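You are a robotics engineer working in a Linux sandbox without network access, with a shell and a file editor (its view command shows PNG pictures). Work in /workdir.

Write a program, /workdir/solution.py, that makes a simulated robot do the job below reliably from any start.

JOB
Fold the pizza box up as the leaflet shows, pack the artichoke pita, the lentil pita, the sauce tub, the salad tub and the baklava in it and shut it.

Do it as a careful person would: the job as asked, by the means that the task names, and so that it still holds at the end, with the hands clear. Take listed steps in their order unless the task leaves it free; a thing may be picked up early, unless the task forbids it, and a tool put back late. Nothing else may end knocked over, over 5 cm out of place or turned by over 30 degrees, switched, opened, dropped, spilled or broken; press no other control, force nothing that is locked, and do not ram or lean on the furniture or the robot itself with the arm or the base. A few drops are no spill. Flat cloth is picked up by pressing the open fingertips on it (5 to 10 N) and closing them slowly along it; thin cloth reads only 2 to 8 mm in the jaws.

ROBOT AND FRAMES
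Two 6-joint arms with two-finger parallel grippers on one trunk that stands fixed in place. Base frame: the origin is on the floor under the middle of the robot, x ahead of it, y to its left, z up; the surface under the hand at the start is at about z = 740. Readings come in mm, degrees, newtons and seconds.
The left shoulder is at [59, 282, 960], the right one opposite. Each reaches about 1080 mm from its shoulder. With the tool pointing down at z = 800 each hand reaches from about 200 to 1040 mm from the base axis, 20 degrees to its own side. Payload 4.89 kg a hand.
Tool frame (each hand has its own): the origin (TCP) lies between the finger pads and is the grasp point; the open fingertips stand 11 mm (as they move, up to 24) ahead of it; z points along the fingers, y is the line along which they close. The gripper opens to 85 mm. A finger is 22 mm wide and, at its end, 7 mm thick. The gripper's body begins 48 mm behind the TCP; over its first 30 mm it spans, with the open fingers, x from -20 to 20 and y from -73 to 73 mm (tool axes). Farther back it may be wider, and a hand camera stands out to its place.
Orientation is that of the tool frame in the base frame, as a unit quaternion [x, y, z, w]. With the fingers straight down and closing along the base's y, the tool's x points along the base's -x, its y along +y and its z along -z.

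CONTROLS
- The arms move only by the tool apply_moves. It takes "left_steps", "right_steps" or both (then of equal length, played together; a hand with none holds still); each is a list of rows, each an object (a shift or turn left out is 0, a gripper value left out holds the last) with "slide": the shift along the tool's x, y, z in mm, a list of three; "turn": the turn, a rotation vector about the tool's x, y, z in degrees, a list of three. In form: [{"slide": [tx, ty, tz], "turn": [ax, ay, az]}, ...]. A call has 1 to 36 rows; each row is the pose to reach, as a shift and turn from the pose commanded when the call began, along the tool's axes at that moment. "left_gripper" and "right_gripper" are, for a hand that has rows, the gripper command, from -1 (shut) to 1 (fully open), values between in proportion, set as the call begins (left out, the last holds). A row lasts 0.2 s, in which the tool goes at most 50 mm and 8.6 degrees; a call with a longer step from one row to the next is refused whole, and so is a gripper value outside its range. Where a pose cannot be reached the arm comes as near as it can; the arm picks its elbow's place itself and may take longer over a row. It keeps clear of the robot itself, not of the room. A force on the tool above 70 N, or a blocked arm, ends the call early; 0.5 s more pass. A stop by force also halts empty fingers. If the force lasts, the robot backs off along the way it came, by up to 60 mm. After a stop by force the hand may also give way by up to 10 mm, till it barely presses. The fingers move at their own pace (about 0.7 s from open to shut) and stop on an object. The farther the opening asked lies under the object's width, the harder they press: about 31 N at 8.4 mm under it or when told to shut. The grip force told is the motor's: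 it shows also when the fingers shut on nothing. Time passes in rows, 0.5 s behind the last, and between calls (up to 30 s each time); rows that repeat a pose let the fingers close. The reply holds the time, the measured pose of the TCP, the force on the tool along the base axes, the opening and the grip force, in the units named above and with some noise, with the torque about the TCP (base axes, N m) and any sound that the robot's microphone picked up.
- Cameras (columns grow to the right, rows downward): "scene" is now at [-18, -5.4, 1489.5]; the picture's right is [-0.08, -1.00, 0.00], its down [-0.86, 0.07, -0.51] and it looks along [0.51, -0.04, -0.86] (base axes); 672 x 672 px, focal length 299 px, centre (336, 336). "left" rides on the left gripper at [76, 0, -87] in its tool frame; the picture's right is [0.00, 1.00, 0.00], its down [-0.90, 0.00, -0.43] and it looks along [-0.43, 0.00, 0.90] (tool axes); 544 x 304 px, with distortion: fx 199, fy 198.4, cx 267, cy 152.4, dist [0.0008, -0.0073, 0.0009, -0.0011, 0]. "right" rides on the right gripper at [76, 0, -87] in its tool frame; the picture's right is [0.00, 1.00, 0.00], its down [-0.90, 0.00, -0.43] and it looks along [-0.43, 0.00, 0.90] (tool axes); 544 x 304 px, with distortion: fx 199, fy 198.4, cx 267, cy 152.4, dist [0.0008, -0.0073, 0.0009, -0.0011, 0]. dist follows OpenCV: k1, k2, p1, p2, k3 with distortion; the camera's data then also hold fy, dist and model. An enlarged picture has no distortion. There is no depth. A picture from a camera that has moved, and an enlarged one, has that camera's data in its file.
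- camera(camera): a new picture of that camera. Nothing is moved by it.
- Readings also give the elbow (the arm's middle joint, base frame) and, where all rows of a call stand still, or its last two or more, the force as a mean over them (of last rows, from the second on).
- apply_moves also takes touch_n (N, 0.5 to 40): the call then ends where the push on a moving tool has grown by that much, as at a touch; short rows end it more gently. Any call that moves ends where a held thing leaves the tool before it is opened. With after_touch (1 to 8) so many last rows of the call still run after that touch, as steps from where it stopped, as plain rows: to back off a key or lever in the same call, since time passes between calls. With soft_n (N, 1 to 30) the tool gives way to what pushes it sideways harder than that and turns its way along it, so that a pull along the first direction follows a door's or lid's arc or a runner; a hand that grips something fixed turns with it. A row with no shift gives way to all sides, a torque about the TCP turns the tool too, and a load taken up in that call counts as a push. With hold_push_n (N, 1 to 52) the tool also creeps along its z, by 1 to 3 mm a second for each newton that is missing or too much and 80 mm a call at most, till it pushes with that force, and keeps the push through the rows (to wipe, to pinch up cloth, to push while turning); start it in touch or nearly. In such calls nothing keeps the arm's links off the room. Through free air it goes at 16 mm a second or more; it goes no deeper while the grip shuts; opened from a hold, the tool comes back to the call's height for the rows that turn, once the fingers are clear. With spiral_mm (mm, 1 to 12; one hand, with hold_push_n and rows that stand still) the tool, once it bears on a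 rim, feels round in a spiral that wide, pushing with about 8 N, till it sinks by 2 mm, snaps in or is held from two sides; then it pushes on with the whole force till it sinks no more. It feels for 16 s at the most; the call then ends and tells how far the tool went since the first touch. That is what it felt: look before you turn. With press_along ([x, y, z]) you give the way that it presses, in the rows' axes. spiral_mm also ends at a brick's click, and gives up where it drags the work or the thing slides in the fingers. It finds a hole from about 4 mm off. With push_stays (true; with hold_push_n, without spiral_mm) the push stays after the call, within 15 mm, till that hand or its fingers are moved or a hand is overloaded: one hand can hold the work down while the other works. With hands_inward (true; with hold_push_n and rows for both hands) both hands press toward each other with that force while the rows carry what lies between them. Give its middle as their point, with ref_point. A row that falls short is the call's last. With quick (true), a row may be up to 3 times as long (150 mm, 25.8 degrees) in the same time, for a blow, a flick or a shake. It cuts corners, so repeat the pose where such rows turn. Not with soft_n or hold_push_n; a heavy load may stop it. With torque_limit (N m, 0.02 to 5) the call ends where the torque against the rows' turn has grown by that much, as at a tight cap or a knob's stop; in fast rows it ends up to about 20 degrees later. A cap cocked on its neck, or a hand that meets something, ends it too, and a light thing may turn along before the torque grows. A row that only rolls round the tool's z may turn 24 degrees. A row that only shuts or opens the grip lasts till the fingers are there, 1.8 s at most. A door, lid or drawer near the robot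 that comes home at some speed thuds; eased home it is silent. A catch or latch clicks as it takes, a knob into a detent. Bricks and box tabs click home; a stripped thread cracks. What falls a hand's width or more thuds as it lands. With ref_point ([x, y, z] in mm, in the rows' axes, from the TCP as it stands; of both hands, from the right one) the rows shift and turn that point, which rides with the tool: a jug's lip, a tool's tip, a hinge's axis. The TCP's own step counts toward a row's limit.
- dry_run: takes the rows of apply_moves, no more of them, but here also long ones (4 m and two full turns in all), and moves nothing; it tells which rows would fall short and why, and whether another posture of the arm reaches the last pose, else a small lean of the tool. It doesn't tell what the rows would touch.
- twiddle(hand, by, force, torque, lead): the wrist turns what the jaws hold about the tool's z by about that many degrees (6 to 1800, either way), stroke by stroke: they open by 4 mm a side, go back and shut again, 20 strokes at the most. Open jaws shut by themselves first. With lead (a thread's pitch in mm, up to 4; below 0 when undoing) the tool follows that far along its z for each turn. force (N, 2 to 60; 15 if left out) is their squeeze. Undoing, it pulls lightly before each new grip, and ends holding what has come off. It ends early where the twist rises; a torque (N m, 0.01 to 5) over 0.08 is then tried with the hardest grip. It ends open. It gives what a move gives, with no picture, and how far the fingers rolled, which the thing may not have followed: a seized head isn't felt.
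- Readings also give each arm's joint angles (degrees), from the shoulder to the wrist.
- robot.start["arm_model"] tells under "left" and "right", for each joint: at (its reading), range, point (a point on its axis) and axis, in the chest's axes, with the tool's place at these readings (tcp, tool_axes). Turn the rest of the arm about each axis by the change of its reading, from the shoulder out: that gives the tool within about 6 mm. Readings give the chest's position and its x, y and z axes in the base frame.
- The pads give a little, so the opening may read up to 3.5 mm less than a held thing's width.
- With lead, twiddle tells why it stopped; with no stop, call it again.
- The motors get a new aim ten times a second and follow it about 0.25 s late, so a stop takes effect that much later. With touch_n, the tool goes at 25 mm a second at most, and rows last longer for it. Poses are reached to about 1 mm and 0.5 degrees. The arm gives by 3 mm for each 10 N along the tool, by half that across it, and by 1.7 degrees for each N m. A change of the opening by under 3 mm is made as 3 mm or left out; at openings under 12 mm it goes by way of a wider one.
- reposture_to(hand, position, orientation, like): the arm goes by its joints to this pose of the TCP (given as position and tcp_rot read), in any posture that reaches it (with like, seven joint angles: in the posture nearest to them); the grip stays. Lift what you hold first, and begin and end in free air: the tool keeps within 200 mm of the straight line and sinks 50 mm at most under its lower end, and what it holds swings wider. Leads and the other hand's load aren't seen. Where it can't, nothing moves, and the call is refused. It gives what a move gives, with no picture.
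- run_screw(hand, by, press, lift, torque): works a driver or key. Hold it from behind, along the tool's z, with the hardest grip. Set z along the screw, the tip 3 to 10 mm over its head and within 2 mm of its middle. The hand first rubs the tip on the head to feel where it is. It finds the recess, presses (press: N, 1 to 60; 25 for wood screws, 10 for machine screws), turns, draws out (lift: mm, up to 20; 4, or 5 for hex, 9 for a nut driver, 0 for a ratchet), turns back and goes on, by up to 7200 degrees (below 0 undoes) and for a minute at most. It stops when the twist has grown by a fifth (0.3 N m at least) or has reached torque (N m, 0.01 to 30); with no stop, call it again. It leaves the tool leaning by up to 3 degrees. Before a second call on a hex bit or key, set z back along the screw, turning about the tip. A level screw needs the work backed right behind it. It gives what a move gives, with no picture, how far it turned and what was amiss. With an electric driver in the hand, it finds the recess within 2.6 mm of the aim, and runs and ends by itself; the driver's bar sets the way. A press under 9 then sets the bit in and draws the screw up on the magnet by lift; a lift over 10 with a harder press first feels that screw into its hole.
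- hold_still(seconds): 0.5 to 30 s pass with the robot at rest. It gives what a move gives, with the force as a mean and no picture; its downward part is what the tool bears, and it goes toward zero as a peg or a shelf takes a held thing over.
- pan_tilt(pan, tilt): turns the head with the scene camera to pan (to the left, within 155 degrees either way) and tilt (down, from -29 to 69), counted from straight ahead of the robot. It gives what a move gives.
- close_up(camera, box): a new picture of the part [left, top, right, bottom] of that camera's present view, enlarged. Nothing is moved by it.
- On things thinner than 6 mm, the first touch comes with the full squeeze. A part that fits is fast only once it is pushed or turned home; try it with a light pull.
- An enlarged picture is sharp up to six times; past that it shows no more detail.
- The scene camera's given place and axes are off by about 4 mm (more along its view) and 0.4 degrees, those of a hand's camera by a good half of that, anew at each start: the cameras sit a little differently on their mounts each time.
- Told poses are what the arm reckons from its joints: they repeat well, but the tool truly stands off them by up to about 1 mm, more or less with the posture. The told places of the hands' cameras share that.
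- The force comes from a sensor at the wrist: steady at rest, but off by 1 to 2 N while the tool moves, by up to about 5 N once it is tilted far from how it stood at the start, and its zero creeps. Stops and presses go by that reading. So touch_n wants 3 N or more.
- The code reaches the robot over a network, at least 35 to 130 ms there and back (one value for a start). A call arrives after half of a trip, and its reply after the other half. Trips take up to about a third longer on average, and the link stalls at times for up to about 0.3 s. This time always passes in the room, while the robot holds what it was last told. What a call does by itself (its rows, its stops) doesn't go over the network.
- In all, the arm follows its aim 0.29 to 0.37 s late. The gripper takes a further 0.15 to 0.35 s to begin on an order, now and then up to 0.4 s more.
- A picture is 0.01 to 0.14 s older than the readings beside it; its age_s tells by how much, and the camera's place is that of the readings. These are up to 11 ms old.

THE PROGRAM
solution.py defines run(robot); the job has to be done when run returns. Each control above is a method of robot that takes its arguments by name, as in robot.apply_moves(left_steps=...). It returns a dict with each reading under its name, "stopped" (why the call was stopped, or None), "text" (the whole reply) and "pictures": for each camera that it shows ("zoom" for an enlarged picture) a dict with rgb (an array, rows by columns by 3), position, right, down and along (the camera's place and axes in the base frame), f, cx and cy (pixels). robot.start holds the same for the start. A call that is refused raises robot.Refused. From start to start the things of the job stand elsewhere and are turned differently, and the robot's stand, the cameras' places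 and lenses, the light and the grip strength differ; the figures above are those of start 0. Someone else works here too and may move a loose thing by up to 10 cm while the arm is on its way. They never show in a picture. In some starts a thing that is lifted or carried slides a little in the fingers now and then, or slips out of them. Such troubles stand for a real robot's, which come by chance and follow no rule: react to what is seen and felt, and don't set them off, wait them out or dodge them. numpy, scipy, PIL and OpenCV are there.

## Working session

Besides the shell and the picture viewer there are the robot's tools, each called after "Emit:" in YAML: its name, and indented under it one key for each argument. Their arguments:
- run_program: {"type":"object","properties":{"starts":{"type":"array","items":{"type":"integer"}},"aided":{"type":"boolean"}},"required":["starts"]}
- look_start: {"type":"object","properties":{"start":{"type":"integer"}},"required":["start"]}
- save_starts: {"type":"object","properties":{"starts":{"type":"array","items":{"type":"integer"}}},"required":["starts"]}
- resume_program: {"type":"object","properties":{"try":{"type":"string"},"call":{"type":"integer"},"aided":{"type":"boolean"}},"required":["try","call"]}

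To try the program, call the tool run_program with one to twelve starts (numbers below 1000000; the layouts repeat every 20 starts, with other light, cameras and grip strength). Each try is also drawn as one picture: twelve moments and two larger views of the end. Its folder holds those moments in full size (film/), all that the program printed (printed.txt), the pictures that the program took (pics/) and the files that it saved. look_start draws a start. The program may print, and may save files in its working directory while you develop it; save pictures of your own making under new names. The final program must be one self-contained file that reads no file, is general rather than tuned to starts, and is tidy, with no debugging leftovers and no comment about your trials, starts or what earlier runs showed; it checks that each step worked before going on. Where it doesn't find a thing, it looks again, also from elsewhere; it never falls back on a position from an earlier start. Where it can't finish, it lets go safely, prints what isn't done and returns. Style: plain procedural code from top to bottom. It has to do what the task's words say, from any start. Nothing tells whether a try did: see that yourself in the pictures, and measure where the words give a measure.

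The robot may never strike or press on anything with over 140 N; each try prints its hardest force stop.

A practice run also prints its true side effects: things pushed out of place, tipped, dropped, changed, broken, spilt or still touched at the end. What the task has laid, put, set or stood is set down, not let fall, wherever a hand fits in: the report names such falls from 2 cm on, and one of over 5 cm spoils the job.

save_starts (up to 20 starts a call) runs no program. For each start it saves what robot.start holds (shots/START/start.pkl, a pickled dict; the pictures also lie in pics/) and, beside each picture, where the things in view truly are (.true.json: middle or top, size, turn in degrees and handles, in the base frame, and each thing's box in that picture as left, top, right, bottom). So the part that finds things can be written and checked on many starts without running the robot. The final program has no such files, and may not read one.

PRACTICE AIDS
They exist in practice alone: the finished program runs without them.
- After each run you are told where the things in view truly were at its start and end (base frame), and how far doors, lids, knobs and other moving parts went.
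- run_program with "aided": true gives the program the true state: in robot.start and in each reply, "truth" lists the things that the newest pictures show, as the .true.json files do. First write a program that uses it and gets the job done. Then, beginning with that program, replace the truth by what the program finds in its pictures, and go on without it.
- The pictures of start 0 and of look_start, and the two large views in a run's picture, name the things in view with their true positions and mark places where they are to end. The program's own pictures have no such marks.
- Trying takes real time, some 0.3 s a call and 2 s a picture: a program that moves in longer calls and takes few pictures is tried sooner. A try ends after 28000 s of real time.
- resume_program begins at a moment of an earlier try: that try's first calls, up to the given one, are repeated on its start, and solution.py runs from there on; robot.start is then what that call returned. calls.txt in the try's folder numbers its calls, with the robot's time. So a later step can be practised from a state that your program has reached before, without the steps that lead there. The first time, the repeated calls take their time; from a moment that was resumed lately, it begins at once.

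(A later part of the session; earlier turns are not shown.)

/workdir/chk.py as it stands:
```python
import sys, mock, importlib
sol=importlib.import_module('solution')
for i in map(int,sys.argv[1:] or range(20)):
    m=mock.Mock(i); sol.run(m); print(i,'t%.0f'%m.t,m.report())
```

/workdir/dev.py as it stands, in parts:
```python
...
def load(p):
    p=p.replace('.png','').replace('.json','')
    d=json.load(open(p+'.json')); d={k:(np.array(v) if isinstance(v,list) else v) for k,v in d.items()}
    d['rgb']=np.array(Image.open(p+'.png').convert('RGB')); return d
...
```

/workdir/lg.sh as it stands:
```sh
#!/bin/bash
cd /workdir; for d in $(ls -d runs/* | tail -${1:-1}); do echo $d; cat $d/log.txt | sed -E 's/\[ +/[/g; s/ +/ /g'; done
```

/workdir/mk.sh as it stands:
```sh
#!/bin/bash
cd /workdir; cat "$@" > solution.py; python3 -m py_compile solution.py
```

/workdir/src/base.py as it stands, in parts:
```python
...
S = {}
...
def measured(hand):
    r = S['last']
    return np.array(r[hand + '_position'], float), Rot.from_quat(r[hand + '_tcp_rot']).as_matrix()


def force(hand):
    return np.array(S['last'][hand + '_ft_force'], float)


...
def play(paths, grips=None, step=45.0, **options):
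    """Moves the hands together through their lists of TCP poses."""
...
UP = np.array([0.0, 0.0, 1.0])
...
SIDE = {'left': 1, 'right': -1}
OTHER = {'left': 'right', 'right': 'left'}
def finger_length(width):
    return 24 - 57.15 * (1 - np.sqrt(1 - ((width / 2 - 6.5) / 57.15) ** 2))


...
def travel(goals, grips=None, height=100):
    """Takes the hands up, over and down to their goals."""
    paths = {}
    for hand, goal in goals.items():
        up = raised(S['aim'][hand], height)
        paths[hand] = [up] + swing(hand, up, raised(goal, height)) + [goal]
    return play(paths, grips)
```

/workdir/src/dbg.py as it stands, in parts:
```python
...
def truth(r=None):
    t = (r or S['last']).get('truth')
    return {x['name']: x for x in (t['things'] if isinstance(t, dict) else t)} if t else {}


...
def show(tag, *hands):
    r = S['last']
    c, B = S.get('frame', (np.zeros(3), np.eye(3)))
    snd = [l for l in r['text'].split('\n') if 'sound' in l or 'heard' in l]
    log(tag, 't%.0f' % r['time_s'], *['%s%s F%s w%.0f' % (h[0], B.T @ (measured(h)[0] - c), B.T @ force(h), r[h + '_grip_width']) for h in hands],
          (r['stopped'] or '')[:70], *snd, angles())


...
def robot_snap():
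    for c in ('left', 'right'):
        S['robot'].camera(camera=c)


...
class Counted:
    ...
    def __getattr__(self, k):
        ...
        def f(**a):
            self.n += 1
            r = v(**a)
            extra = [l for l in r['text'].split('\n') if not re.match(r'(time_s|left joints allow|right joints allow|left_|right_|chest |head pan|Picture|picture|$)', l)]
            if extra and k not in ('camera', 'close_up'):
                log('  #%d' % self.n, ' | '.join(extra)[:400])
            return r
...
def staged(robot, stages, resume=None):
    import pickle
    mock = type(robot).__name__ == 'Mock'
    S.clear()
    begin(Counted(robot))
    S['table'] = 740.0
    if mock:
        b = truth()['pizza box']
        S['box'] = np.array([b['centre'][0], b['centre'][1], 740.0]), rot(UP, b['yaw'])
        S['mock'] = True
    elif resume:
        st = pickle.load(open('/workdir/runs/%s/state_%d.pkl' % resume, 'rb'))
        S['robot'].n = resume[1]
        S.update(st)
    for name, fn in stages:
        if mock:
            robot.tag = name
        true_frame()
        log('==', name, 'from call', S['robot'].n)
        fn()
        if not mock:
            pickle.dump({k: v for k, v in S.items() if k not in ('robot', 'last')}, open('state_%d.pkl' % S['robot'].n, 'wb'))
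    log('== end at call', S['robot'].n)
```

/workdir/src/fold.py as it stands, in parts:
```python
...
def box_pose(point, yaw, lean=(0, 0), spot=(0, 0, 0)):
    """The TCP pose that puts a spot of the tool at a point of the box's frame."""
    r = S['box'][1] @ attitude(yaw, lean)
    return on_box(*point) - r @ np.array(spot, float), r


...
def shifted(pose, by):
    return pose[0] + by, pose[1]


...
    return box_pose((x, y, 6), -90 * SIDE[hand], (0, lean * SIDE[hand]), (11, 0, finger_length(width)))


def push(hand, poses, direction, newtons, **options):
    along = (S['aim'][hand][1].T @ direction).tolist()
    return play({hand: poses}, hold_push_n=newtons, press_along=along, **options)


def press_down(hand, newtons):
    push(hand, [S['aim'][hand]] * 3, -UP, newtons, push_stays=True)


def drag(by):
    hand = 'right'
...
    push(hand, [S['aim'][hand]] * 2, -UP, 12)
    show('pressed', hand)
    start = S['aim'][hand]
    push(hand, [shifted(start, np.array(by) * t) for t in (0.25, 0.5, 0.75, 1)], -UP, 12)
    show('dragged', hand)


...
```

```bash
cd /workdir
python3 - <<'EOF'
s=open('/workdir/src/fold.py').read()
a=s.index("def drag(")
s=s[:a]+'''def let_up(hand):
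    play({hand: [shifted(S['aim'][hand], UP * 45)]})
    S['aim'][hand] = measured(hand)


def drag(by):
    hand = 'right'
    travel({hand: hold_pose(hand, -45, 0)}, {hand: 0})
    push(hand, [S['aim'][hand]] * 2, -UP, 12)
    start = S['aim'][hand]
    push(hand, [shifted(start, np.array(by) * t) for t in (0.25, 0.5, 0.75, 1)], -UP, 12)
    show('dragged', hand)
    let_up(hand)


def arc(centre, radius, angles):
    return [(centre[0] + radius * np.cos(a), centre[1] + radius * np.sin(a)) for a in np.radians(angles)]


def pry(hand, tip, hinge, radius, outward, newtons=20):
    edge = hinge + radius
    reach = edge - newtons / 1.7
    play({hand: [tip(edge + 8, -1), tip(edge + 2, -1.5), tip(edge - 5, -1.5), tip(reach, -1.5), tip(reach, -1.5)]})
    for _ in range(3):
        show('edge', hand)
        missing = newtons - force(hand) @ outward
        if abs(missing) < 2.5:
            break
        reach -= missing / 1.7
        play({hand: [tip(reach, -1.5)] * 2})
    overlap = edge - reach
    play({hand: [tip(*arc((hinge, 0), radius - overlap, [0])[0][:1], -1.5)][:0] +
          [tip(hinge + radius * np.cos(a) - overlap * np.cos(a / 2), radius * np.sin(a) - overlap * np.sin(a / 2) * (a > 0.3))
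           for a in np.radians([3, 7, 12, 17, 24, 32, 41, 50, 58])]})
    show('pried', hand)
    play({hand: [tip(*p) for p in arc((hinge, 0), radius + 8, [50, 30, 8])]})


def fold_side(s):
    hand = 'left' if s > 0 else 'right'
    holder, own, width = OTHER[hand], SIDE[hand], 30
    spot = (11, s * own * width / 2, finger_length(width))

    def tip(x, z, lean=0):
        return box_pose((s * x, own * 11, z), -90 * own, (8 * s, own * lean), spot)

    travel({hand: tip(163, 6), holder: hold_pose(holder, -45 if s > 0 else 28, 0)}, {hand: width, holder: 0})
    press_down(holder, 40)
    show('hold', holder)
    pry(hand, tip, 101.5, 53, S['box'][1] @ [s, 0, 0])
    show('back', hand, holder)
    play({hand: [tip(151, 10), tip(143, 20), tip(132, 30), tip(120, 37, 4)]})
    show('under', hand)
    play({hand: [tip(106, 41, 10), tip(92, 41, 16), tip(80, 37, 20), tip(70, 29, 20), tip(63, 20, 20), tip(60, 12, 20), tip(60, 7, 20), tip(60, 7, 20)]})
    show('flat', hand, holder)
    play({hand: [tip(64, 21, 20), tip(75, 35, 20), tip(92, 45, 20), tip(110, 48, 20), tip(115, 70, 20)]})
    show('free', hand)
    if s > 0:
        let_up(holder)


def fold_ear(s, end):
    hand = 'left' if end > 0 else 'right'
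    holder, own, width = OTHER[hand], SIDE[hand], 50

    def inner(u, v, z=33):
        return box_pose((s * (101.5 - u + width / 2), end * (104 + v), z), -90 * own, (0, 0), (0, 0, finger_length(width)))

    travel({hand: inner(-46, 27)}, {hand: width})
    play({hand: [inner(-25, 31), inner(-5, 36), inner(15, 36), inner(30, 26), inner(38, 12), inner(38, -5), inner(34, -18), inner(28, -26)]})
    play({hand: [inner(28, -26)]}, {hand: 4})
    show('squeezed', hand)
    play({hand: [inner(28, -26)] * 2 + [inner(35, -15), inner(38, 0), inner(32, 14), inner(30, 16, 65)]}, {hand: width})
    show('free', hand)


def fold_front():
    hand, holder, width, x = 'right', 'left', 46, 15
    length = finger_length(width)

    def outer(y, z):
        return box_pose((x, -y, z), 0, (0, -6), (0, -width / 2, length))

    def inner(y, z):
        return box_pose((x, -y, z), 0, (0, 0), (0, width / 2, length))

    travel({hand: outer(226, 6)}, {hand: width})
    pry(hand, outer, 163, 54.5, S['box'][1] @ [0, -1, 0], 18)
    show('back', hand)
    play({hand: [outer(212, 10), outer(202, 26)] + [outer(*p) for p in arc((106.5, -10), 102, [32, 44, 56, 68, 80, 88])]})
    show('raised', hand)
    play({hand: [outer(150, 84), outer(190, 84), outer(205, 95), inner(210, 95), inner(210, 56)]})
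    show('under', hand)
    play({hand: [inner(*p) for p in arc((111, 1.5), 94, [42, 55, 68, 81, 94])]})
    show('up', hand)
    play({hand: [inner(*p) for p in arc((107, 55), 40, [110, 128, 146])] + [inner(72, 66), inner(72, 56)]})
    show('over', hand)
    play({hand: [inner(72, 46), inner(70, 36), inner(68, 26), inner(68, 18)]})
    show('down', hand)
    robot_snap()
    let_up(holder)
    play({hand: [S['aim'][hand]]}, {hand: 0})
    show('squeezed', hand)
    play({hand: [S['aim'][hand]]}, {hand: 30})
    show('open', hand)
    robot_snap()
'''
s=s.replace("[tip(*arc((hinge, 0), radius - overlap, [0])[0][:1], -1.5)][:0] +\n          ","")
open('/workdir/src/fold.py','w').write(s)
s=open('/workdir/src/dbg.py').read()
s=s.replace("(time_s|left joints allow","(time_s|stops so far|left joints allow")
s+='''

def layout():
    import json
    b = truth()['pizza box']['centre']
    for i in range(20):
        for t in json.load(open('/workdir/shots/%d/pics/000_scene.true.json' % i))['things']:
            if t['name'] == 'pizza box' and np.linalg.norm(np.subtract(t['centre'], b)) < 3:
                return json.load(open('/workdir/edges.json'))[str(i)]


def true_drag():
    c, B = S['box']
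    drag([layout()['front'] + 24 + 154.5 * B[0, 0] - c[0], 25, 0])
'''
open('/workdir/src/dbg.py','w').write(s)
EOF
cat > src/e1.py <<'EOF'


def run(robot):
    staged(robot, [('drag', true_drag), ('far', lambda: fold_side(1)), ('near', lambda: fold_side(-1)), ('ear1', lambda: fold_ear(1, -1)), ('ear2', lambda: fold_ear(-1, -1)), ('front', fold_front)])
EOF
./mk.sh src/base.py src/fold.py src/dbg.py src/e1.py; python3 chk.py 1 13 11
```

```text
1 t89 near arms 1 w2/body #23
13 t90 near arms 1 link-1/link-1 #23
11 t89 near arms -28 w2/body #23
```

```bash
cd /workdir; python3 - <<'EOF'
s=open('/workdir/src/fold.py').read()
s=s.replace("""def hold_pose(hand, x, y, lean=20, width=0):
    return box_pose((x, y, 6), -90 * SIDE[hand], (0, lean * SIDE[hand]), (11, 0, finger_length(width)))""",
"""def hold_pose(hand, x, y):
    return box_pose((x, y, 7), -90 * SIDE[hand], (12 if x > 0 else 0, 22 * SIDE[hand]), (11, 0, finger_length(0)))""")
s=s.replace("    show('dragged', hand)\n","    show('dragged', hand)\n    S['box'] = S['box'][0] + by, S['box'][1]\n")
s=s.replace("-45 if s > 0 else 28","-45 if s > 0 else 35")
open('/workdir/src/fold.py','w').write(s)
EOF
./mk.sh src/base.py src/fold.py src/dbg.py src/e1.py; python3 chk.py
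```

```text
0 t89 
1 t89 
2 t89 ear1 right leaflet -1 link-1 #28
3 t89 far arms -5 w2/body #11
4 t89 ear1 right leaflet -2 link-1 #28
5 t89 
6 t89 ear1 right leaflet -12 link-1 #28
7 t90 
8 t89 
9 t89 far arms -5 link-1/body #5; ear1 right ik -1 reach 849 #28; ear2 right ik -1 reach 888 #32
10 t89 
11 t89 
12 t89 
13 t90 
14 t90 
15 t89 ear1 right leaflet -14 link-1 #28
16 t89 ear1 right leaflet -15 link-1 #28
17 t89 ear1 right leaflet 2 link-1 #28
18 t89 
19 t89 ear1 right leaflet 5 link-1 #28
```

Emit:
run_program:
  starts: [13,1]
  aided: true

```text
start 13: the program ran to its end; ended at 91 s after 46 calls; force stops 0; side effects: lunch box front is still touched; lunch box inner is still touched; picture: runs/019_start13/film.png
truly, at the start (base frame, mm): pizza box middle [457.0, 77.0, 741.0], turned -6.0 degrees; artichoke pita middle [458.0, -223.0, 753.0], turned 18.0 degrees; pizza box inside top [457.0, 79.0, 743.0], turned -6.0 degrees; lentil pita middle [670.0, -278.0, 753.0], turned -161.0 degrees; sauce tub middle [651.0, -170.0, 754.0], turned -88.0 degrees; salad tub middle [440.0, -313.0, 754.0], turned 88.0 degrees; baklava middle [326.0, -261.0, 752.0], turned -149.0 degrees; box leaflet middle [794.0, 80.0, 873.0], turned -90.0 degrees; pizza box right side middle [584.0, 65.0, 741.0], turned to 0.0 degrees (shut 90.0, open 0.0); pizza box right front ear middle [571.0, -67.0, 741.0], turned to -0.0 degrees (shut 90.0, open 0.0); pizza box right back ear middle [597.0, 197.0, 741.0], turned to 0.0 degrees (shut 90.0, open 0.0); tall divider middle [430.0, -505.0, 790.0], turned 0.0 degrees; medium divider middle [430.0, -465.0, 782.0], turned 0.0 degrees; slotted comb middle [566.0, -565.0, 764.0], turned -90.0 degrees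; short divider middle [430.0, -545.0, 774.0], turned 0.0 degrees; slotted comb middle [614.0, -565.0, 764.0], turned -90.0 degrees
truly, at the end (base frame, mm): pizza box middle [482.0, 102.0, 741.0], turned -6.0 degrees; artichoke pita middle [458.0, -223.0, 753.0], turned 18.0 degrees; pizza box inside top [482.0, 104.0, 743.0], turned -6.0 degrees; lentil pita middle [670.0, -278.0, 753.0], turned -161.0 degrees; salad tub middle [440.0, -313.0, 754.0], turned 88.0 degrees; baklava middle [326.0, -261.0, 752.0], turned -149.0 degrees; pizza box inner wall middle [473.0, 13.0, 779.0], turned to 118.5 degrees (shut 90.0, open 0.0); pizza box wall top middle [471.0, -3.0, 798.0], turned to 27.8 degrees (shut 90.0, open 0.0); pizza box front wall middle [471.0, -4.0, 768.0], turned to 89.2 degrees (shut 90.0, open 0.0); pizza box right side middle [585.0, 92.0, 768.0], turned to 86.8 degrees (shut 90.0, open 0.0); pizza box back wall middle [496.0, 235.0, 741.0], turned to -0.0 degrees (shut 90.0, open 0.0); pizza box left front ear middle [343.0, -17.0, 750.0], turned to 0.0 degrees (shut 90.0, open 0.0); pizza box right back ear middle [613.0, 218.0, 767.0], turned to -31.7 degrees (shut 90.0, open 0.0); pizza box left side middle [356.0, 115.0, 750.0], turned to 18.4 degrees (shut 90.0, open 0.0); pizza box left back ear middle [370.0, 247.0, 750.0], turned to 0.2 degrees (shut 90.0, open 0.0); box leaflet middle [794.0, 80.0, 873.0], turned -90.0 degrees
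truly, parts that move: pizza box right side turns from 90 (shut) to 0 (open) degrees: 0 at the start, 0 to 159.3 on the way, 86.8 at the end; pizza box right front ear turns from 90 (shut) to 0 (open) degrees: -0 at the start, -70.5 to 172 on the way, 89.5 at the end; pizza box right back ear turns from 90 (shut) to 0 (open) degrees: 0 at the start, -70.4 to 0.1 on the way, -31.7 at the end; pizza box left side turns from 90 (shut) to 0 (open) degrees: 0 at the start, 0 to 54.4 on the way, 18.4 at the end; pizza box back wall turns from 90 (shut) to 0 (open) degrees: -0 at the start, -0 to 0.1 on the way, -0 at the end; pizza box front wall turns from 90 (shut) to 0 (open) degrees: -0 at the start, -0.1 to 90.7 on the way, 89.2 at the end; pizza box left back ear turns from 90 (shut) to 0 (open) degrees: 0 at the start, 0 to 0.2 on the way, 0.2 at the end; pizza box left front ear turns from 90 (shut) to 0 (open) degrees: -0 at the start, -0 to 0.1 on the way, 0 at the end

start 1: the program ran to its end; ended at 95 s after 46 calls; force stops 0; side effects: lunch box front is still touched; lunch box inner is still touched; picture: runs/019_start1/film.png
truly, at the start (base frame, mm): pizza box middle [417.0, 197.0, 741.0], turned 0.0 degrees; artichoke pita middle [369.0, -51.0, 753.0], turned 12.0 degrees; pizza box inside top [417.0, 199.0, 743.0], turned 0.0 degrees; lentil pita middle [520.0, -71.0, 753.0], turned 17.0 degrees; sauce tub middle [285.0, -171.0, 754.0], turned 54.0 degrees; salad tub middle [524.0, -193.0, 754.0], turned 119.0 degrees; baklava middle [439.0, -168.0, 752.0], turned 91.0 degrees; pizza box right back ear middle [544.0, 331.0, 741.0], turned to 0.0 degrees (shut 90.0, open 0.0); box leaflet middle [739.0, 124.0, 873.0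], turned -92.0 degrees; pizza box right side middle [545.0, 198.0, 741.0], turned to 0.0 degrees (shut 90.0, open 0.0); pizza box right lid wing middle [533.0, 463.0, 741.0], turned to 0.0 degrees (shut 90.0, open 0.0); pizza box back wall middle [416.0, 331.0, 741.0], turned to -0.0 degrees (shut 90.0, open 0.0); slotted comb middle [564.0, -465.0, 764.0], turned -90.0 degrees; slotted comb middle [516.0, -465.0, 764.0], turned -90.0 degrees; medium divider middle [380.0, -365.0, 782.0], turned 0.0 degrees; tall divider middle [380.0, -405.0, 790.0], turned 0.0 degrees
truly, at the end (base frame, mm): pizza box middle [431.0, 222.0, 741.0], turned -1.0 degrees; artichoke pita middle [369.0, -51.0, 753.0], turned 12.0 degrees; pizza box inside top [431.0, 224.0, 743.0], turned -1.0 degrees; lentil pita middle [520.0, -71.0, 753.0], turned 17.0 degrees; sauce tub middle [285.0, -171.0, 754.0], turned 54.0 degrees; salad tub middle [524.0, -193.0, 754.0], turned 119.0 degrees; baklava middle [439.0, -168.0, 752.0], turned 91.0 degrees; pizza box inner wall middle [430.0, 132.0, 778.0], turned to 113.7 degrees (shut 90.0, open 0.0); pizza box front wall middle [430.0, 115.0, 768.0], turned to 88.9 degrees (shut 90.0, open 0.0); pizza box wall top middle [430.0, 116.0, 797.0], turned to 36.7 degrees (shut 90.0, open 0.0); pizza box right side middle [534.0, 220.0, 768.0], turned to 87.3 degrees (shut 90.0, open 0.0); pizza box left front ear middle [303.0, 92.0, 751.0], turned to 0.1 degrees (shut 90.0, open 0.0); pizza box back wall middle [434.0, 355.0, 741.0], turned to 0.0 degrees (shut 90.0, open 0.0); pizza box right back ear middle [553.0, 347.0, 767.0], turned to -35.8 degrees (shut 90.0, open 0.0); pizza box left side middle [305.0, 224.0, 751.0], turned to 20.2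 degrees (shut 90.0, open 0.0); pizza box left back ear middle [307.0, 357.0, 751.0], turned to 0.1 degrees (shut 90.0, open 0.0)
truly, parts that move: pizza box right back ear turns from 90 (shut) to 0 (open) degrees: 0 at the start, -75.8 to 0.1 on the way, -35.8 at the end; pizza box right side turns from 90 (shut) to 0 (open) degrees: 0 at the start, 0 to 160.5 on the way, 87.3 at the end; pizza box right lid wing turns from 90 (shut) to 0 (open) degrees: 0 at the start, 0 to 0 on the way, 0 at the end; pizza box back wall turns from 90 (shut) to 0 (open) degrees: -0 at the start, -0 to 0.1 on the way, 0 at the end; pizza box left side turns from 90 (shut) to 0 (open) degrees: 0 at the start, 0 to 56.3 on the way, 20.2 at the end; pizza box front wall turns from 90 (shut) to 0 (open) degrees: -0 at the start, -0.1 to 90.4 on the way, 88.9 at the end; pizza box left back ear turns from 90 (shut) to 0 (open) degrees: 0 at the start, 0 to 0.1 on the way, 0.1 at the end; pizza box left front ear turns from 90 (shut) to 0 (open) degrees: -0 at the start, -0 to 0.1 on the way, 0.1 at the end
```

```bash
cd /workdir; ./lg.sh 2
```

```text
runs/019_start1
== drag from call 0
dragged t8 r[-33.3 25.4 29. ] F[-1.3 -3.9 11.9] w0 box 427,218,741 y-1 t0
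== far from call 4
hold t15 r[-44.2 1.6 28.5] F[-4.7 -5.5 29.1] w0 box 427,219,741 y-1 t0
edge t17 l[138.6 -0.1 26.6] F[21.8 1.3 0.6] w35 box 427,219,741 y-1 t0
pried t20 l[113.6 -0. 71. ] F[13.1 2.5 12.1] w33 rs=60 box 427,219,741 y-1 t0
back t22 l[150.6 0.1 34.5] F[-1.2 0.1 1. ] w30 r[-44.7 1.9 28.4] F[-6.5 -7.3 39.4] w0 rs=19 box 427,219,741 y-1 t0
under t24 l[110.7 1.1 63.7] F[5.9 -0.4 1.8] w32 rs=65 box 427,219,741 y-1 t0
flat t27 l[52.7 8.4 41.8] F[6.9 -3.5 19.5] w33 r[-44.6 2. 28.4] F[-6.1 -6.7 38.9] w0 rbe=-76 rfe=-76 rs=160 box 427,219,741 y-1 t0
free t30 l[103.6 8.9 97.1] F[-0.7 -0.5 0.7] w30 rbe=-36 rfe=-36 rs=83 box 427,219,741 y-1 t0
== near from call 13
hold t34 l[41. -1.3 28.4] F[-7.4 -0.7 35.1] w0 rbe=-36 rfe=-36 rs=83 box 427,219,741 y-1 t0
edge t37 r[-136.6 0.7 25.6] F[-14. -0.1 3.2] w34 rbe=-36 rfe=-36 rs=83 box 430,219,741 y-1 t0
edge t38 r[-134.1 0.8 25.4] F[-18.9 -0.9 4. ] w35 rbe=-36 rfe=-36 rs=83 box 432,219,741 y-1 t0
pried t41 r[-110.1 0.8 69.3] F[-15.8 -4.6 13.7] w35 ls=56 rbe=-36 rfe=-36 rs=83 box 432,219,741 y-1 t0
back t42 r[-150.5 0.4 35.5] F[0.7 0. 1.2] w30 l[45.5 -0.9 28.3] F[4. -2. 40.] w0 ls=19 rbe=-36 rfe=-36 rs=82 box 432,219,741 y-1 t0
under t44 r[-108.9 -1.7 63.6] F[-0.9 -0.3 -0.2] w30 ls=20 rbe=-36 rfe=-36 rs=82 box 432,219,741 y-1 t0
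flat t46 r[-48.7 -9. 35.2] F[-0.1 0.4 1.2] w30 l[45.4 -0.9 28.3] F[3.8 -2. 40.3] w0 ls=20 rbe=-36 rfe=-36 rs=82 box 432,219,741 y-1 t0
free t48 r[-104.3 -8.7 97.9] F[-0.1 0.1 0.5] w30 ls=20 rbe=-36 rfe=-36 rs=82 box 432,219,741 y-1 t0
== ear1 from call 22
squeezed t55 r[98.7 -78.1 55.3] F[1.7 0.4 1.9] w8 ls=20 rbe=-36 rfe=172 rs=91 box 432,219,741 y-1 t0
free t58 r[96. -120. 86.3] F[-0.4 -0.5 -0.3] w50 ls=20 rbe=-36 rfe=92 rs=82 box 432,219,741 y-1 t0
== ear2 from call 26
squeezed t65 r[-98.7 -77.7 54.3] F[-0.1 -0.3 0.3] w4 ls=20 rbe=-36 rfe=92 rs=82 box 432,219,741 y-1 t0
free t68 r[-96.6 -119.8 87. ] F[-0.4 -0.5 -0.2] w50 ls=20 rbe=-36 rfe=92 rs=82 box 432,219,741 y-1 t0
== front from call 30
edge t74 r[14. -191.4 23.2] F[-1. -19.6 3.4] w51 ls=20 rbe=-36 rfe=92 rs=82 box 432,221,741 y-1 t0
pried t77 r[14.2 -164.4 69.9] F[-3.1 -11.1 12. ] w49 iw=52 ls=20 rbe=-36 rfe=92 rs=82 wt=11 box 432,221,741 y-1 t0
back t78 r[14.1 -204.4 33.3] F[-0.2 -0.4 0.6] w46 iw=22 ls=20 rbe=-36 rfe=92 rs=82 box 432,221,741 y-1 t0
raised t81 r[14.4 -90.2 117.7] F[0.7 -2.7 2.1] w47 fw=60 iw=48 ls=20 rbe=-36 rfe=92 rs=82 wt=12 box 432,221,741 y-1 t0
under t83 r[14.2 -233. 78.6] F[-0.4 -0.6 0.6] w46 fw=26 iw=23 ls=20 rbe=-36 rfe=92 rs=82 wt=2 box 432,221,741 y-1 t0
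up t85 r[14.4 -128.1 118.2] F[0.7 -2.5 0.4] w46 fw=74 iw=39 ls=20 rbe=-36 rfe=92 rs=82 wt=9 box 432,221,741 y-1 t0
over t86 r[14.6 -93.8 80.6] F[-0.1 -0.2 4.7] w46 fw=90 iw=80 ls=20 rbe=-36 rfe=92 rs=82 wt=15 box 432,221,741 y-1 t0
down t88 r[15. -86.6 46.9] F[-1. 8.3 12.5] w53 fw=90 iw=114 ls=20 rbe=-36 rfe=90 rs=84 wt=20 box 431,221,741 y-1 t0
squeezed t93 r[15.3 -90.9 41.8] F[-0.2 -2.9 6.2] w18 fw=90 iw=125 ls=20 rbe=-36 rfe=90 rs=87 wt=40 box 432,227,741 y-1 t0
open t95 r[15.1 -91. 41.9] F[-0.5 0.4 1.9] w30 fw=89 iw=114 ls=20 rbe=-36 rfe=90 rs=87 wt=37 box 431,222,741 y-1 t0
== end at call 46
runs/019_start13
== drag from call 0
dragged t8 r[-27.6 27.2 28.7] F[-4.6 -4.5 14.7] w0 box 476,101,741 y-6 t0
== far from call 4
hold t15 r[-44.9 0.8 28.3] F[-5.1 -5.1 31.5] w0 box 476,101,741 y-6 t0
edge t17 l[138.5 -0.1 27. ] F[20.1 0.9 0.5] w35 rs=2 box 476,101,741 y-6 t0
pried t20 l[112.6 0.2 71.5] F[11.6 1.7 10.3] w33 rs=60 box 476,101,741 y-6 t0
back t22 l[150.1 -0.1 34.2] F[-1. 0.2 0.8] w30 r[-45.2 1. 28.3] F[-7.6 -5.5 40.9] w0 rs=20 box 476,101,741 y-6 t0
under t23 l[111.4 0.8 64.4] F[6.4 -2.1 0.6] w32 rs=64 box 476,101,741 y-6 t0
flat t26 l[53.6 8. 42.2] F[5.9 -2.5 15.5] w32 r[-45.2 1. 28.3] F[-7.4 -4.9 40. ] w0 rbe=-70 rfe=-70 rs=159 box 476,101,741 y-6 t0
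free t28 l[104.1 8.3 96.9] F[0. -1.1 -1.6] w30 rbe=-34 rfe=-34 rs=82 box 476,101,741 y-6 t0
== near from call 13
hold t33 l[41.2 -1.8 28.1] F[-9.5 -1.8 35.1] w0 rbe=-34 rfe=-34 rs=82 box 476,101,741 y-6 t0
edge t35 r[-136. 1.3 25.6] F[-15.5 -1.2 6.5] w34 rbe=-32 rfe=-33 rs=82 box 480,101,741 y-6 t0
edge t36 r[-135. 1.2 25.3] F[-19.2 -1.4 6.6] w34 rbe=-32 rfe=-33 rs=82 box 480,101,741 y-6 t0
pried t39 r[-110.7 0.6 68.3] F[-15.8 -0.5 13.1] w34 ls=54 rbe=-32 rfe=-32 rs=81 box 482,100,741 y-6 t0
back t40 r[-150.5 1.2 34. ] F[0.7 -0.1 1.2] w30 l[46.7 -1.6 28.2] F[3.3 -1.7 41.2] w0 ls=17 rbe=-32 rfe=-32 rs=81 box 482,100,741 y-6 t0
under t42 r[-109. -1.5 63.2] F[-0.1 0.3 -0.2] w30 ls=18 rbe=-32 rfe=-32 rs=81 box 482,100,741 y-6 t0
flat t44 r[-48.9 -8.3 35.3] F[-0.4 0.6 -0.5] w30 l[46.6 -1.6 28.2] F[3. -1.4 41.1] w0 ls=18 rbe=-32 rfe=-32 rs=81 box 482,100,741 y-6 t0
free t46 r[-103.8 -8.6 97.9] F[0.1 0.9 -0.9] w30 ls=18 rbe=-32 rfe=-32 rs=81 box 482,100,741 y-6 t0
== ear1 from call 22
squeezed t53 r[99.1 -77.8 55. ] F[2.4 0.9 1.6] w8 ls=18 rbe=-32 rfe=172 rs=90 box 482,100,741 y-6 t0
free t56 r[96.5 -120.4 86.3] F[0.5 0.3 0. ] w50 ls=18 rbe=-32 rfe=91 rs=81 box 482,100,741 y-6 t0
== ear2 from call 26
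squeezed t62 r[-98.2 -77.6 54.3] F[0.8 0.2 -0.3] w4 ls=18 rbe=-32 rfe=91 rs=81 box 482,100,741 y-6 t0
free t65 r[-96.5 -119.5 86.1] F[0. 0.6 -0.8] w50 ls=18 rbe=-32 rfe=91 rs=81 box 482,100,741 y-6 t0
== front from call 30
edge t71 r[15.3 -192.3 23.3] F[-0.8 -18.5 4.9] w51 ls=18 rbe=-32 rfe=91 rs=81 box 482,101,741 y-6 t0
pried t74 r[15.2 -164.8 69.3] F[-1.6 -11.3 13.6] w50 iw=53 ls=18 rbe=-32 rfe=91 rs=81 wt=9 box 482,102,741 y-6 t0
back t75 r[14.7 -204. 32.2] F[0.2 0.5 -0.2] w46 iw=23 ls=18 rbe=-32 rfe=91 rs=81 box 482,102,741 y-6 t0
raised t77 r[15.2 -89.5 117.1] F[0.7 -1.5 1.7] w47 fw=61 iw=47 ls=18 rbe=-32 rfe=91 rs=81 wt=11 box 482,102,741 y-6 t0
under t79 r[14.7 -233.3 78.1] F[0.4 0.5 0. ] w46 fw=26 iw=24 ls=18 rbe=-32 rfe=91 rs=81 box 482,102,741 y-6 t0
up t81 r[15. -127.1 117. ] F[0.9 -1. 0.2] w46 fw=76 iw=40 ls=18 rbe=-32 rfe=91 rs=81 wt=8 box 482,102,741 y-6 t0
over t82 r[15. -93.8 79.6] F[0.8 1.2 4.2] w47 fw=91 iw=82 ls=18 rbe=-32 rfe=92 rs=81 wt=14 box 482,102,741 y-6 t0
down t84 r[15.6 -83.9 47.2] F[-0.9 16.5 14.4] w55 fw=89 iw=112 ls=18 rbe=-32 rfe=89 rs=83 wt=16 box 482,102,741 y-6 t0
squeezed t89 r[16.4 -90.5 44.1] F[-0.5 -3.6 13.9] w40 fw=90 iw=122 ls=18 rbe=-32 rfe=90 rs=86 wt=30 box 482,100,741 y-5 t0
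open t91 r[16.2 -90.8 46.6] F[0.6 1.5 2.2] w30 fw=89 iw=118 ls=18 rbe=-32 rfe=90 rs=87 wt=28 box 482,102,742 y-6 t0
== end at call 46
```

```bash
cd /workdir
python3 - <<'EOF'
s=open('/workdir/src/fold.py').read()
s=s.replace('''def press_down(hand, newtons):
    push(hand, [S['aim'][hand]] * 3, -UP, newtons, push_stays=True)
''','''def press_down(hand, newtons, brace=(0, 0, 0)):
    pose = S['aim'][hand]
    push(hand, [pose] * 3 + [shifted(pose, S['box'][1] @ brace)] * 2, -UP, newtons, push_stays=True)
    S['holder'] = hand, measured(hand)[0]


def follow_holder():
    """The box slides with the hand that holds it down."""
    hand, before = S['holder']
    now = measured(hand)[0]
    S['box'] = S['box'][0] + (now - before) * [1, 1, 0], S['box'][1]
    S['holder'] = hand, now
''')
s=s.replace("    press_down(holder, 40)\n","    press_down(holder, 45, (0 if s > 0 else -5, 0, 0))\n")
s=s.replace("""    show('pried', hand)
    play({hand: [tip(*p) for p in arc((hinge, 0), radius + 8, [50, 30, 8])]})""","""    show('pried', hand)
    follow_holder()
    play({hand: [tip(*p) for p in arc((hinge, 0), radius + 8, [50, 30, 6])]})""")
s=s.replace("[tip(151, 10), tip(143, 20), tip(132, 30), tip(120, 37, 4)]","[tip(150, 6), tip(138, 10), tip(128, 22), tip(119, 34, 4)]")
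s=s.replace("[outer(212, 10), outer(202, 26)]","[outer(212, 6), outer(203, 10), outer(198, 26)]")
a=s.index("    play({hand: [inner(*p) for p in arc((111"); b=s.index("    robot_snap()\n    let_up")
s=s[:a]+'''    play({hand: [inner(*p) for p in [(185, 70), (165, 80), (145, 84), (127, 80), (113, 73), (105, 69)]]})
    show('up', hand)
    play({hand: [inner(*p) for p in [(98, 63), (92, 57)]]})
    show('wipe', hand)
    play({hand: [inner(*p) for p in [(84, 53), (76, 50)]]})
    show('over', hand)
    play({hand: [inner(72, 44), inner(70, 34), inner(68, 24), inner(68, 14)]})
    show('down', hand)
'''+s[b:]
open('/workdir/src/fold.py','w').write(s)
EOF
./mk.sh src/base.py src/fold.py src/dbg.py src/e1.py; python3 chk.py 13
```

```text
13 t92 
```

Emit:
run_program:
  starts: [13]
  aided: true

```text
start 13: the program ran to its end; ended at 102 s after 46 calls; force stops 0; side effects: lunch box front is still touched; lunch box inner is still touched; picture: runs/020_start13/film.png
truly, at the start (base frame, mm): pizza box middle [457.0, 77.0, 741.0], turned -6.0 degrees; artichoke pita middle [458.0, -223.0, 753.0], turned 18.0 degrees; pizza box inside top [457.0, 79.0, 743.0], turned -6.0 degrees; lentil pita middle [670.0, -278.0, 753.0], turned -161.0 degrees; sauce tub middle [651.0, -170.0, 754.0], turned -88.0 degrees; salad tub middle [440.0, -313.0, 754.0], turned 88.0 degrees; baklava middle [326.0, -261.0, 752.0], turned -149.0 degrees; box leaflet middle [794.0, 80.0, 873.0], turned -90.0 degrees; pizza box right side middle [584.0, 65.0, 741.0], turned to 0.0 degrees (shut 90.0, open 0.0); pizza box right front ear middle [571.0, -67.0, 741.0], turned to -0.0 degrees (shut 90.0, open 0.0); pizza box right back ear middle [597.0, 197.0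, 741.0], turned to 0.0 degrees (shut 90.0, open 0.0); tall divider middle [430.0, -505.0, 790.0], turned 0.0 degrees; medium divider middle [430.0, -465.0, 782.0], turned 0.0 degrees; slotted comb middle [566.0, -565.0, 764.0], turned -90.0 degrees; short divider middle [430.0, -545.0, 774.0], turned 0.0 degrees; slotted comb middle [614.0, -565.0, 764.0], turned -90.0 degrees
truly, at the end (base frame, mm): pizza box middle [477.0, 102.0, 741.0], turned -6.0 degrees; artichoke pita middle [458.0, -223.0, 753.0], turned 18.0 degrees; pizza box inside top [477.0, 104.0, 743.0], turned -6.0 degrees; lentil pita middle [670.0, -278.0, 753.0], turned -161.0 degrees; sauce tub middle [651.0, -170.0, 754.0], turned -88.0 degrees; salad tub middle [440.0, -313.0, 754.0], turned 88.0 degrees; baklava middle [326.0, -261.0, 752.0], turned -149.0 degrees; pizza box inner wall middle [468.0, 18.0, 789.0], turned to 110.7 degrees (shut 90.0, open 0.0); pizza box front wall middle [466.0, -5.0, 768.0], turned to 87.4 degrees (shut 90.0, open 0.0); pizza box wall top middle [466.0, -6.0, 798.0], turned to 8.6 degrees (shut 90.0, open 0.0); pizza box right front ear middle [541.0, -9.0, 771.0], turned to 89.2 degrees (shut 90.0, open 0.0); pizza box right side middle [581.0, 91.0, 768.0], turned to 83.8 degrees (shut 90.0, open 0.0); pizza box left front ear middle [391.0, 8.0, 771.0], turned to 89.3 degrees (shut 90.0, open 0.0); pizza box left side middle [373.0, 114.0, 768.0], turned to 83.9 degrees (shut 90.0, open 0.0); pizza box back wall middle [491.0, 235.0, 741.0], turned to 0.0 degrees (shut 90.0, open 0.0); pizza box right back ear middle [611.0, 216.0, 766.0], turned to -34.2 degrees (shut 90.0, open 0.0)
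truly, parts that move: pizza box right side turns from 90 (shut) to 0 (open) degrees: 0 at the start, 0 to 160.1 on the way, 83.8 at the end; pizza box right front ear turns from 90 (shut) to 0 (open) degrees: -0 at the start, -74.2 to 172 on the way, 89.2 at the end; pizza box right back ear turns from 90 (shut) to 0 (open) degrees: 0 at the start, -74.2 to 0.1 on the way, -34.2 at the end; pizza box left side turns from 90 (shut) to 0 (open) degrees: 0 at the start, 0 to 160.4 on the way, 83.9 at the end; pizza box back wall turns from 90 (shut) to 0 (open) degrees: -0 at the start, -0 to 0.2 on the way, 0 at the end; pizza box front wall turns from 90 (shut) to 0 (open) degrees: -0 at the start, -0.1 to 87.4 on the way, 87.4 at the end; pizza box left back ear turns from 90 (shut) to 0 (open) degrees: 0 at the start, -75 to 0.1 on the way, -35.1 at the end; pizza box left front ear turns from 90 (shut) to 0 (open) degrees: -0 at the start, -75 to 172 on the way, 89.3 at the end
```

```bash
cd /workdir; ./lg.sh 1 | sed -n '/== near/,$p'
```

```text
== near from call 13
hold t34 l[40.2 -1.7 28.3] F[0.9 -0.9 40.8] w0 rbe=-35 rfe=-35 rs=82 box 476,101,741 y-6 t0
edge t37 r[-138.4 -0.3 25.3] F[-20.1 2.2 4.4] w35 rbe=-34 rfe=-35 rs=82 box 476,101,741 y-6 t0
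pried t39 r[-112.8 -0.6 69.4] F[-14.2 -2.2 11.7] w34 ls=57 rbe=-34 rfe=-34 rs=82 box 478,101,741 y-6 t0
back t40 r[-149.2 -0.7 33.5] F[1.2 0.1 1.8] w31 l[42. -1.6 28.3] F[5.9 -1.3 43.9] w0 ls=18 rbe=-34 rfe=-34 rs=82 box 478,101,741 y-6 t0
under t42 r[-107.8 -1.9 59.8] F[-3.4 1.6 -2.5] w31 ls=66 rbe=-34 rfe=-34 rs=82 box 478,101,741 y-6 t0
flat t45 r[-48.2 -8.6 42.9] F[-4.7 1.4 17. ] w31 l[41.9 -1.6 28.2] F[6.4 -0.7 45.3] w0 lbe=-75 lfe=-75 ls=160 rbe=-34 rfe=-34 rs=82 box 478,101,741 y-6 t0
free t47 r[-102.1 -9.6 98.9] F[0. 0.7 -1.4] w30 lbe=-35 lfe=-35 ls=82 rbe=-34 rfe=-34 rs=82 box 478,101,741 y-6 t0
== ear1 from call 21
squeezed t55 r[99.5 -77.9 55. ] F[1.8 0.5 1.3] w8 lfe=-35 ls=82 rbe=-34 rfe=172 rs=90 box 478,101,741 y-6 t0
free t58 r[96.8 -119.7 86.7] F[0.5 0.4 0. ] w50 lfe=-35 ls=82 rbe=-34 rfe=90 rs=82 box 478,101,741 y-6 t0
== ear2 from call 25
squeezed t65 r[-98.9 -78.5 55.4] F[1.4 0.6 2. ] w8 lfe=172 ls=90 rbe=-34 rfe=90 rs=82 box 478,101,741 y-6 t0
free t67 r[-96.2 -120.7 86.6] F[0. 0.5 0. ] w50 lfe=91 ls=82 rbe=-34 rfe=90 rs=82 box 478,101,741 y-6 t0
== front from call 29
edge t73 r[15.1 -192.2 23.2] F[-0.4 -17.7 4.7] w51 lfe=91 ls=82 rbe=-34 rfe=90 rs=82 box 478,102,741 y-6 t0
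pried t76 r[15.1 -165. 69.8] F[-2.7 -10. 12.6] w50 iw=53 lfe=91 ls=82 rbe=-34 rfe=90 rs=82 wt=9 box 478,102,741 y-6 t0
back t77 r[14.7 -203. 30.6] F[0.6 0.3 -0.1] w46 iw=23 lfe=91 ls=82 rbe=-34 rfe=90 rs=82 box 478,102,741 y-6 t0
raised t80 r[13.8 -87.7 117.3] F[-0.7 -1.6 1.6] w47 fw=66 iw=44 lfe=91 ls=82 rbe=-34 rfe=90 rs=82 wt=10 box 478,102,741 y-6 t0
under t82 r[14.4 -231.6 77.8] F[-0. 1.1 0. ] w46 fw=29 iw=24 lfe=91 ls=82 rbe=-34 rfe=90 rs=82 box 478,102,741 y-6 t0
up t84 r[14.7 -125.7 93.3] F[1. -0.8 5.7] w48 fw=71 iw=61 lfe=91 ls=82 rbe=-34 rfe=90 rs=82 wt=14 box 478,102,741 y-6 t0
wipe t85 r[14.4 -112.4 80.6] F[2.3 -0.4 4.4] w49 fw=70 iw=79 lfe=91 ls=82 rbe=-34 rfe=90 rs=82 wt=14 box 478,102,741 y-6 t0
over t86 r[14.4 -96.7 73.7] F[0.4 -0.8 3.7] w50 fw=80 iw=81 lfe=91 ls=82 rbe=-34 rfe=90 rs=82 wt=12 box 478,102,741 y-6 t0
down t89 r[14.2 -88.5 39.3] F[2.3 0.7 6.3] w59 fw=86 iw=102 lfe=90 ls=83 rbe=-34 rfe=90 rs=83 wt=9 box 477,102,741 y-6 t0
squeezed t95 r[14.1 -88.1 38.8] F[0.7 0.2 6. ] w58 fw=86 iw=105 lfe=90 ls=83 rbe=-34 rfe=89 rs=83 wt=9 box 477,102,741 y-6 t0
open t101 r[13.7 -87.5 39.2] F[0.3 -0.4 3.6] w56 fw=87 iw=111 lfe=89 ls=84 rbe=-34 rfe=89 rs=84 wt=9 box 477,102,741 y-6 t0
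== end at call 46
```

```bash
cd /workdir
python3 - <<'EOF'
s=open('/workdir/src/fold.py').read()
a=s.index("    def inner(y, z):\n        return box_pose((x, -y"); b=s.index("    travel({hand: outer(226")
s=s[:a]+'''    def shut(y, z, lean=-8):
        return box_pose((x, -y, z), 0, (0, lean), (0, 0, finger_length(0)))

    def inner(y, z, lean=0):
        return box_pose((x, -y, z), 0, (0, lean), (0, width / 2, length))

'''+s[b:]
a=s.index("    play({hand: [outer(150, 84)"); b=s.index("    robot_snap()\n    let_up")
s=s[:a]+'''    play({hand: [outer(150, 84), outer(190, 84), outer(205, 95)]})
    play({hand: [shut(215, 95), shut(215, 56)]}, {hand: 0})
    show('under', hand)
    play({hand: [shut(*p) for p in [(185, 68), (165, 78), (145, 82), (127, 79), (113, 73), (103, 70)]]})
    show('up', hand)
    play({hand: [shut(*p) for p in [(97, 64), (92, 58)]]})
    show('wipe', hand)
    play({hand: [shut(86, 54), shut(80, 53, 0), shut(80, 53, 8)]})
    show('over', hand)
    play({hand: [inner(76, 53, 12), inner(72, 53, 12)]}, {hand: width})
    show('opened', hand)
    play({hand: [inner(72, 44, 6), inner(70, 34), inner(68, 24), inner(68, 14)]})
    show('down', hand)
'''+s[b:]
open('/workdir/src/fold.py','w').write(s)
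EOF
cat > src/e1.py <<'EOF'


def run(robot):
    staged(robot, [('drag', true_drag), ('far', lambda: fold_side(1)), ('near', lambda: fold_side(-1)), ('ear1', lambda: fold_ear(1, -1)), ('ear2', lambda: fold_ear(-1, -1)), ('front', fold_front)], ('020_start13', 29, 'front'))
EOF
python3 - <<'EOF'
s=open('/workdir/src/dbg.py').read()
s=s.replace("state_%d.pkl' % resume,","state_%d.pkl' % resume[:2],")
s=s.replace("        S.update(st)\n","        S.update(st)\n        stages = stages[[n for n, _ in stages].index(resume[2]):]\n")
open('/workdir/src/dbg.py','w').write(s)
EOF
./mk.sh src/base.py src/fold.py src/dbg.py src/e1.py; python3 chk.py 13
```

```text
13 t94 
```

Emit:
resume_program:
  try: "020_start13"
  call: 29
  aided: true

```text
start 13: the program ran to its end; ended at 98 s after 19 calls; force stops 0; side effects: lunch box front is still touched; lunch box inner is still touched; picture: runs/021_start13/film.png
truly, at the start (base frame, mm): pizza box middle [457.0, 77.0, 741.0], turned -6.0 degrees; artichoke pita middle [458.0, -223.0, 753.0], turned 18.0 degrees; pizza box inside top [457.0, 79.0, 743.0], turned -6.0 degrees; lentil pita middle [670.0, -278.0, 753.0], turned -161.0 degrees; sauce tub middle [651.0, -170.0, 754.0], turned -88.0 degrees; salad tub middle [440.0, -313.0, 754.0], turned 88.0 degrees; baklava middle [326.0, -261.0, 752.0], turned -149.0 degrees; box leaflet middle [794.0, 80.0, 873.0], turned -90.0 degrees; pizza box right side middle [584.0, 65.0, 741.0], turned to 0.0 degrees (shut 90.0, open 0.0); pizza box right front ear middle [571.0, -67.0, 741.0], turned to -0.0 degrees (shut 90.0, open 0.0); pizza box right back ear middle [597.0, 197.0, 741.0], turned to 0.0 degrees (shut 90.0, open 0.0); tall divider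 middle [430.0, -505.0, 790.0], turned 0.0 degrees; medium divider middle [430.0, -465.0, 782.0], turned 0.0 degrees; slotted comb middle [566.0, -565.0, 764.0], turned -90.0 degrees; short divider middle [430.0, -545.0, 774.0], turned 0.0 degrees; slotted comb middle [614.0, -565.0, 764.0], turned -90.0 degrees
truly, at the end (base frame, mm): pizza box middle [477.0, 105.0, 741.0], turned -6.0 degrees; artichoke pita middle [458.0, -223.0, 753.0], turned 18.0 degrees; pizza box inside top [478.0, 107.0, 743.0], turned -6.0 degrees; lentil pita middle [670.0, -278.0, 753.0], turned -161.0 degrees; salad tub middle [440.0, -313.0, 754.0], turned 88.0 degrees; baklava middle [326.0, -261.0, 752.0], turned -149.0 degrees; pizza box inner wall middle [469.0, 16.0, 779.0], turned to 121.4 degrees (shut 90.0, open 0.0); pizza box wall top middle [467.0, 0.0, 798.0], turned to 26.0 degrees (shut 90.0, open 0.0); pizza box front wall middle [467.0, -1.0, 768.0], turned to 89.6 degrees (shut 90.0, open 0.0); pizza box right side middle [580.0, 95.0, 768.0], turned to 86.5 degrees (shut 90.0, open 0.0); pizza box left side middle [375.0, 115.0, 768.0], turned to 86.5 degrees (shut 90.0, open 0.0); pizza box back wall middle [491.0, 238.0, 741.0], turned to -0.0 degrees (shut 90.0, open 0.0); pizza box right back ear middle [609.0, 220.0, 767.0], turned to -34.2 degrees (shut 90.0, open 0.0); pizza box left back ear middle [371.0, 243.0, 767.0], turned to -34.8 degrees (shut 90.0, open 0.0); pizza box lid middle [503.0, 365.0, 741.0], turned to -0.0 degrees (shut 90.0, open 0.0); box leaflet middle [794.0, 80.0, 873.0], turned -90.0 degrees
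truly, parts that move: pizza box right side turns from 90 (shut) to 0 (open) degrees: 0 at the start, 0 to 160.1 on the way, 86.5 at the end; pizza box right front ear turns from 90 (shut) to 0 (open) degrees: -0 at the start, -74.2 to 172 on the way, 89.6 at the end; pizza box right back ear turns from 90 (shut) to 0 (open) degrees: 0 at the start, -74.2 to 0.1 on the way, -34.2 at the end; pizza box left side turns from 90 (shut) to 0 (open) degrees: 0 at the start, 0 to 160.4 on the way, 86.5 at the end; pizza box back wall turns from 90 (shut) to 0 (open) degrees: -0 at the start, -0 to 0.2 on the way, -0 at the end; pizza box front wall turns from 90 (shut) to 0 (open) degrees: -0 at the start, -0.1 to 90.8 on the way, 89.6 at the end; pizza box left back ear turns from 90 (shut) to 0 (open) degrees: 0 at the start, -75 to 0.1 on the way, -34.8 at the end; pizza box left front ear turns from 90 (shut) to 0 (open) degrees: -0 at the start, -75 to 172 on the way, 89.6 at the end
```

```bash
cd /workdir; ./lg.sh 1
```

```text
runs/021_start13
== front from call 29
edge t73 r[15.4 -192.5 23.1] F[0.1 -18.3 2.8] w51 lfe=91 ls=82 rbe=-34 rfe=90 rs=82 box 478,102,741 y-6 t0
pried t76 r[15.1 -165.2 69.7] F[-3.1 -10.1 12.8] w50 iw=53 lfe=91 ls=82 rbe=-34 rfe=90 rs=82 wt=9 box 478,102,741 y-6 t0
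back t77 r[14.8 -203.7 30.7] F[0.4 0.2 -0.1] w46 iw=23 lfe=91 ls=82 rbe=-34 rfe=90 rs=82 box 478,102,741 y-6 t0
raised t80 r[14. -88.7 117.3] F[1. -1.6 0.9] w47 fw=65 iw=44 lfe=91 ls=82 rbe=-34 rfe=90 rs=82 wt=10 box 478,102,741 y-6 t0
under t83 r[14.1 -217.1 80.2] F[0.2 0.9 -0.3] w0 fw=29 iw=24 lfe=91 ls=82 rbe=-34 rfe=90 rs=82 box 478,102,741 y-6 t0
up t85 r[14.6 -104.4 97.3] F[1.3 -0.6 6.4] w0 fw=77 iw=56 lfe=91 ls=82 rbe=-34 rfe=90 rs=82 wt=14 box 478,102,741 y-6 t0
wipe t86 r[14.4 -93.3 85.6] F[1. 0.1 7.7] w0 fw=83 iw=84 lfe=91 ls=82 rbe=-34 rfe=90 rs=82 wt=14 box 478,102,741 y-6 t0
over t87 r[14.4 -74.5 79.1] F[0.8 -0.7 5.8] w0 fw=91 iw=93 lfe=94 ls=82 rbe=-34 rfe=93 rs=82 wt=11 box 478,102,741 y-6 t0
opened t88 r[13.7 -88. 80.2] F[1.4 0.1 3.6] w46 fw=90 iw=92 lfe=91 ls=82 rbe=-34 rfe=91 rs=82 wt=10 box 478,102,741 y-6 t0
down t90 r[14.3 -82.6 45.1] F[-1.7 17.7 17.3] w58 fw=90 iw=111 lfe=90 ls=83 rbe=-34 rfe=90 rs=83 wt=16 box 477,102,741 y-6 t0
squeezed t95 r[14.8 -88.9 40.9] F[0.2 -2.7 13.8] w45 fw=90 iw=119 lfe=90 ls=86 rbe=-34 rfe=90 rs=86 wt=29 box 477,101,741 y-6 t0
open t98 r[14.8 -88.7 43.4] F[-0.1 0.9 0.9] w31 fw=90 iw=121 lfe=90 ls=86 rbe=-34 rfe=90 rs=86 wt=26 box 477,105,741 y-6 t0
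== end at call 48
```

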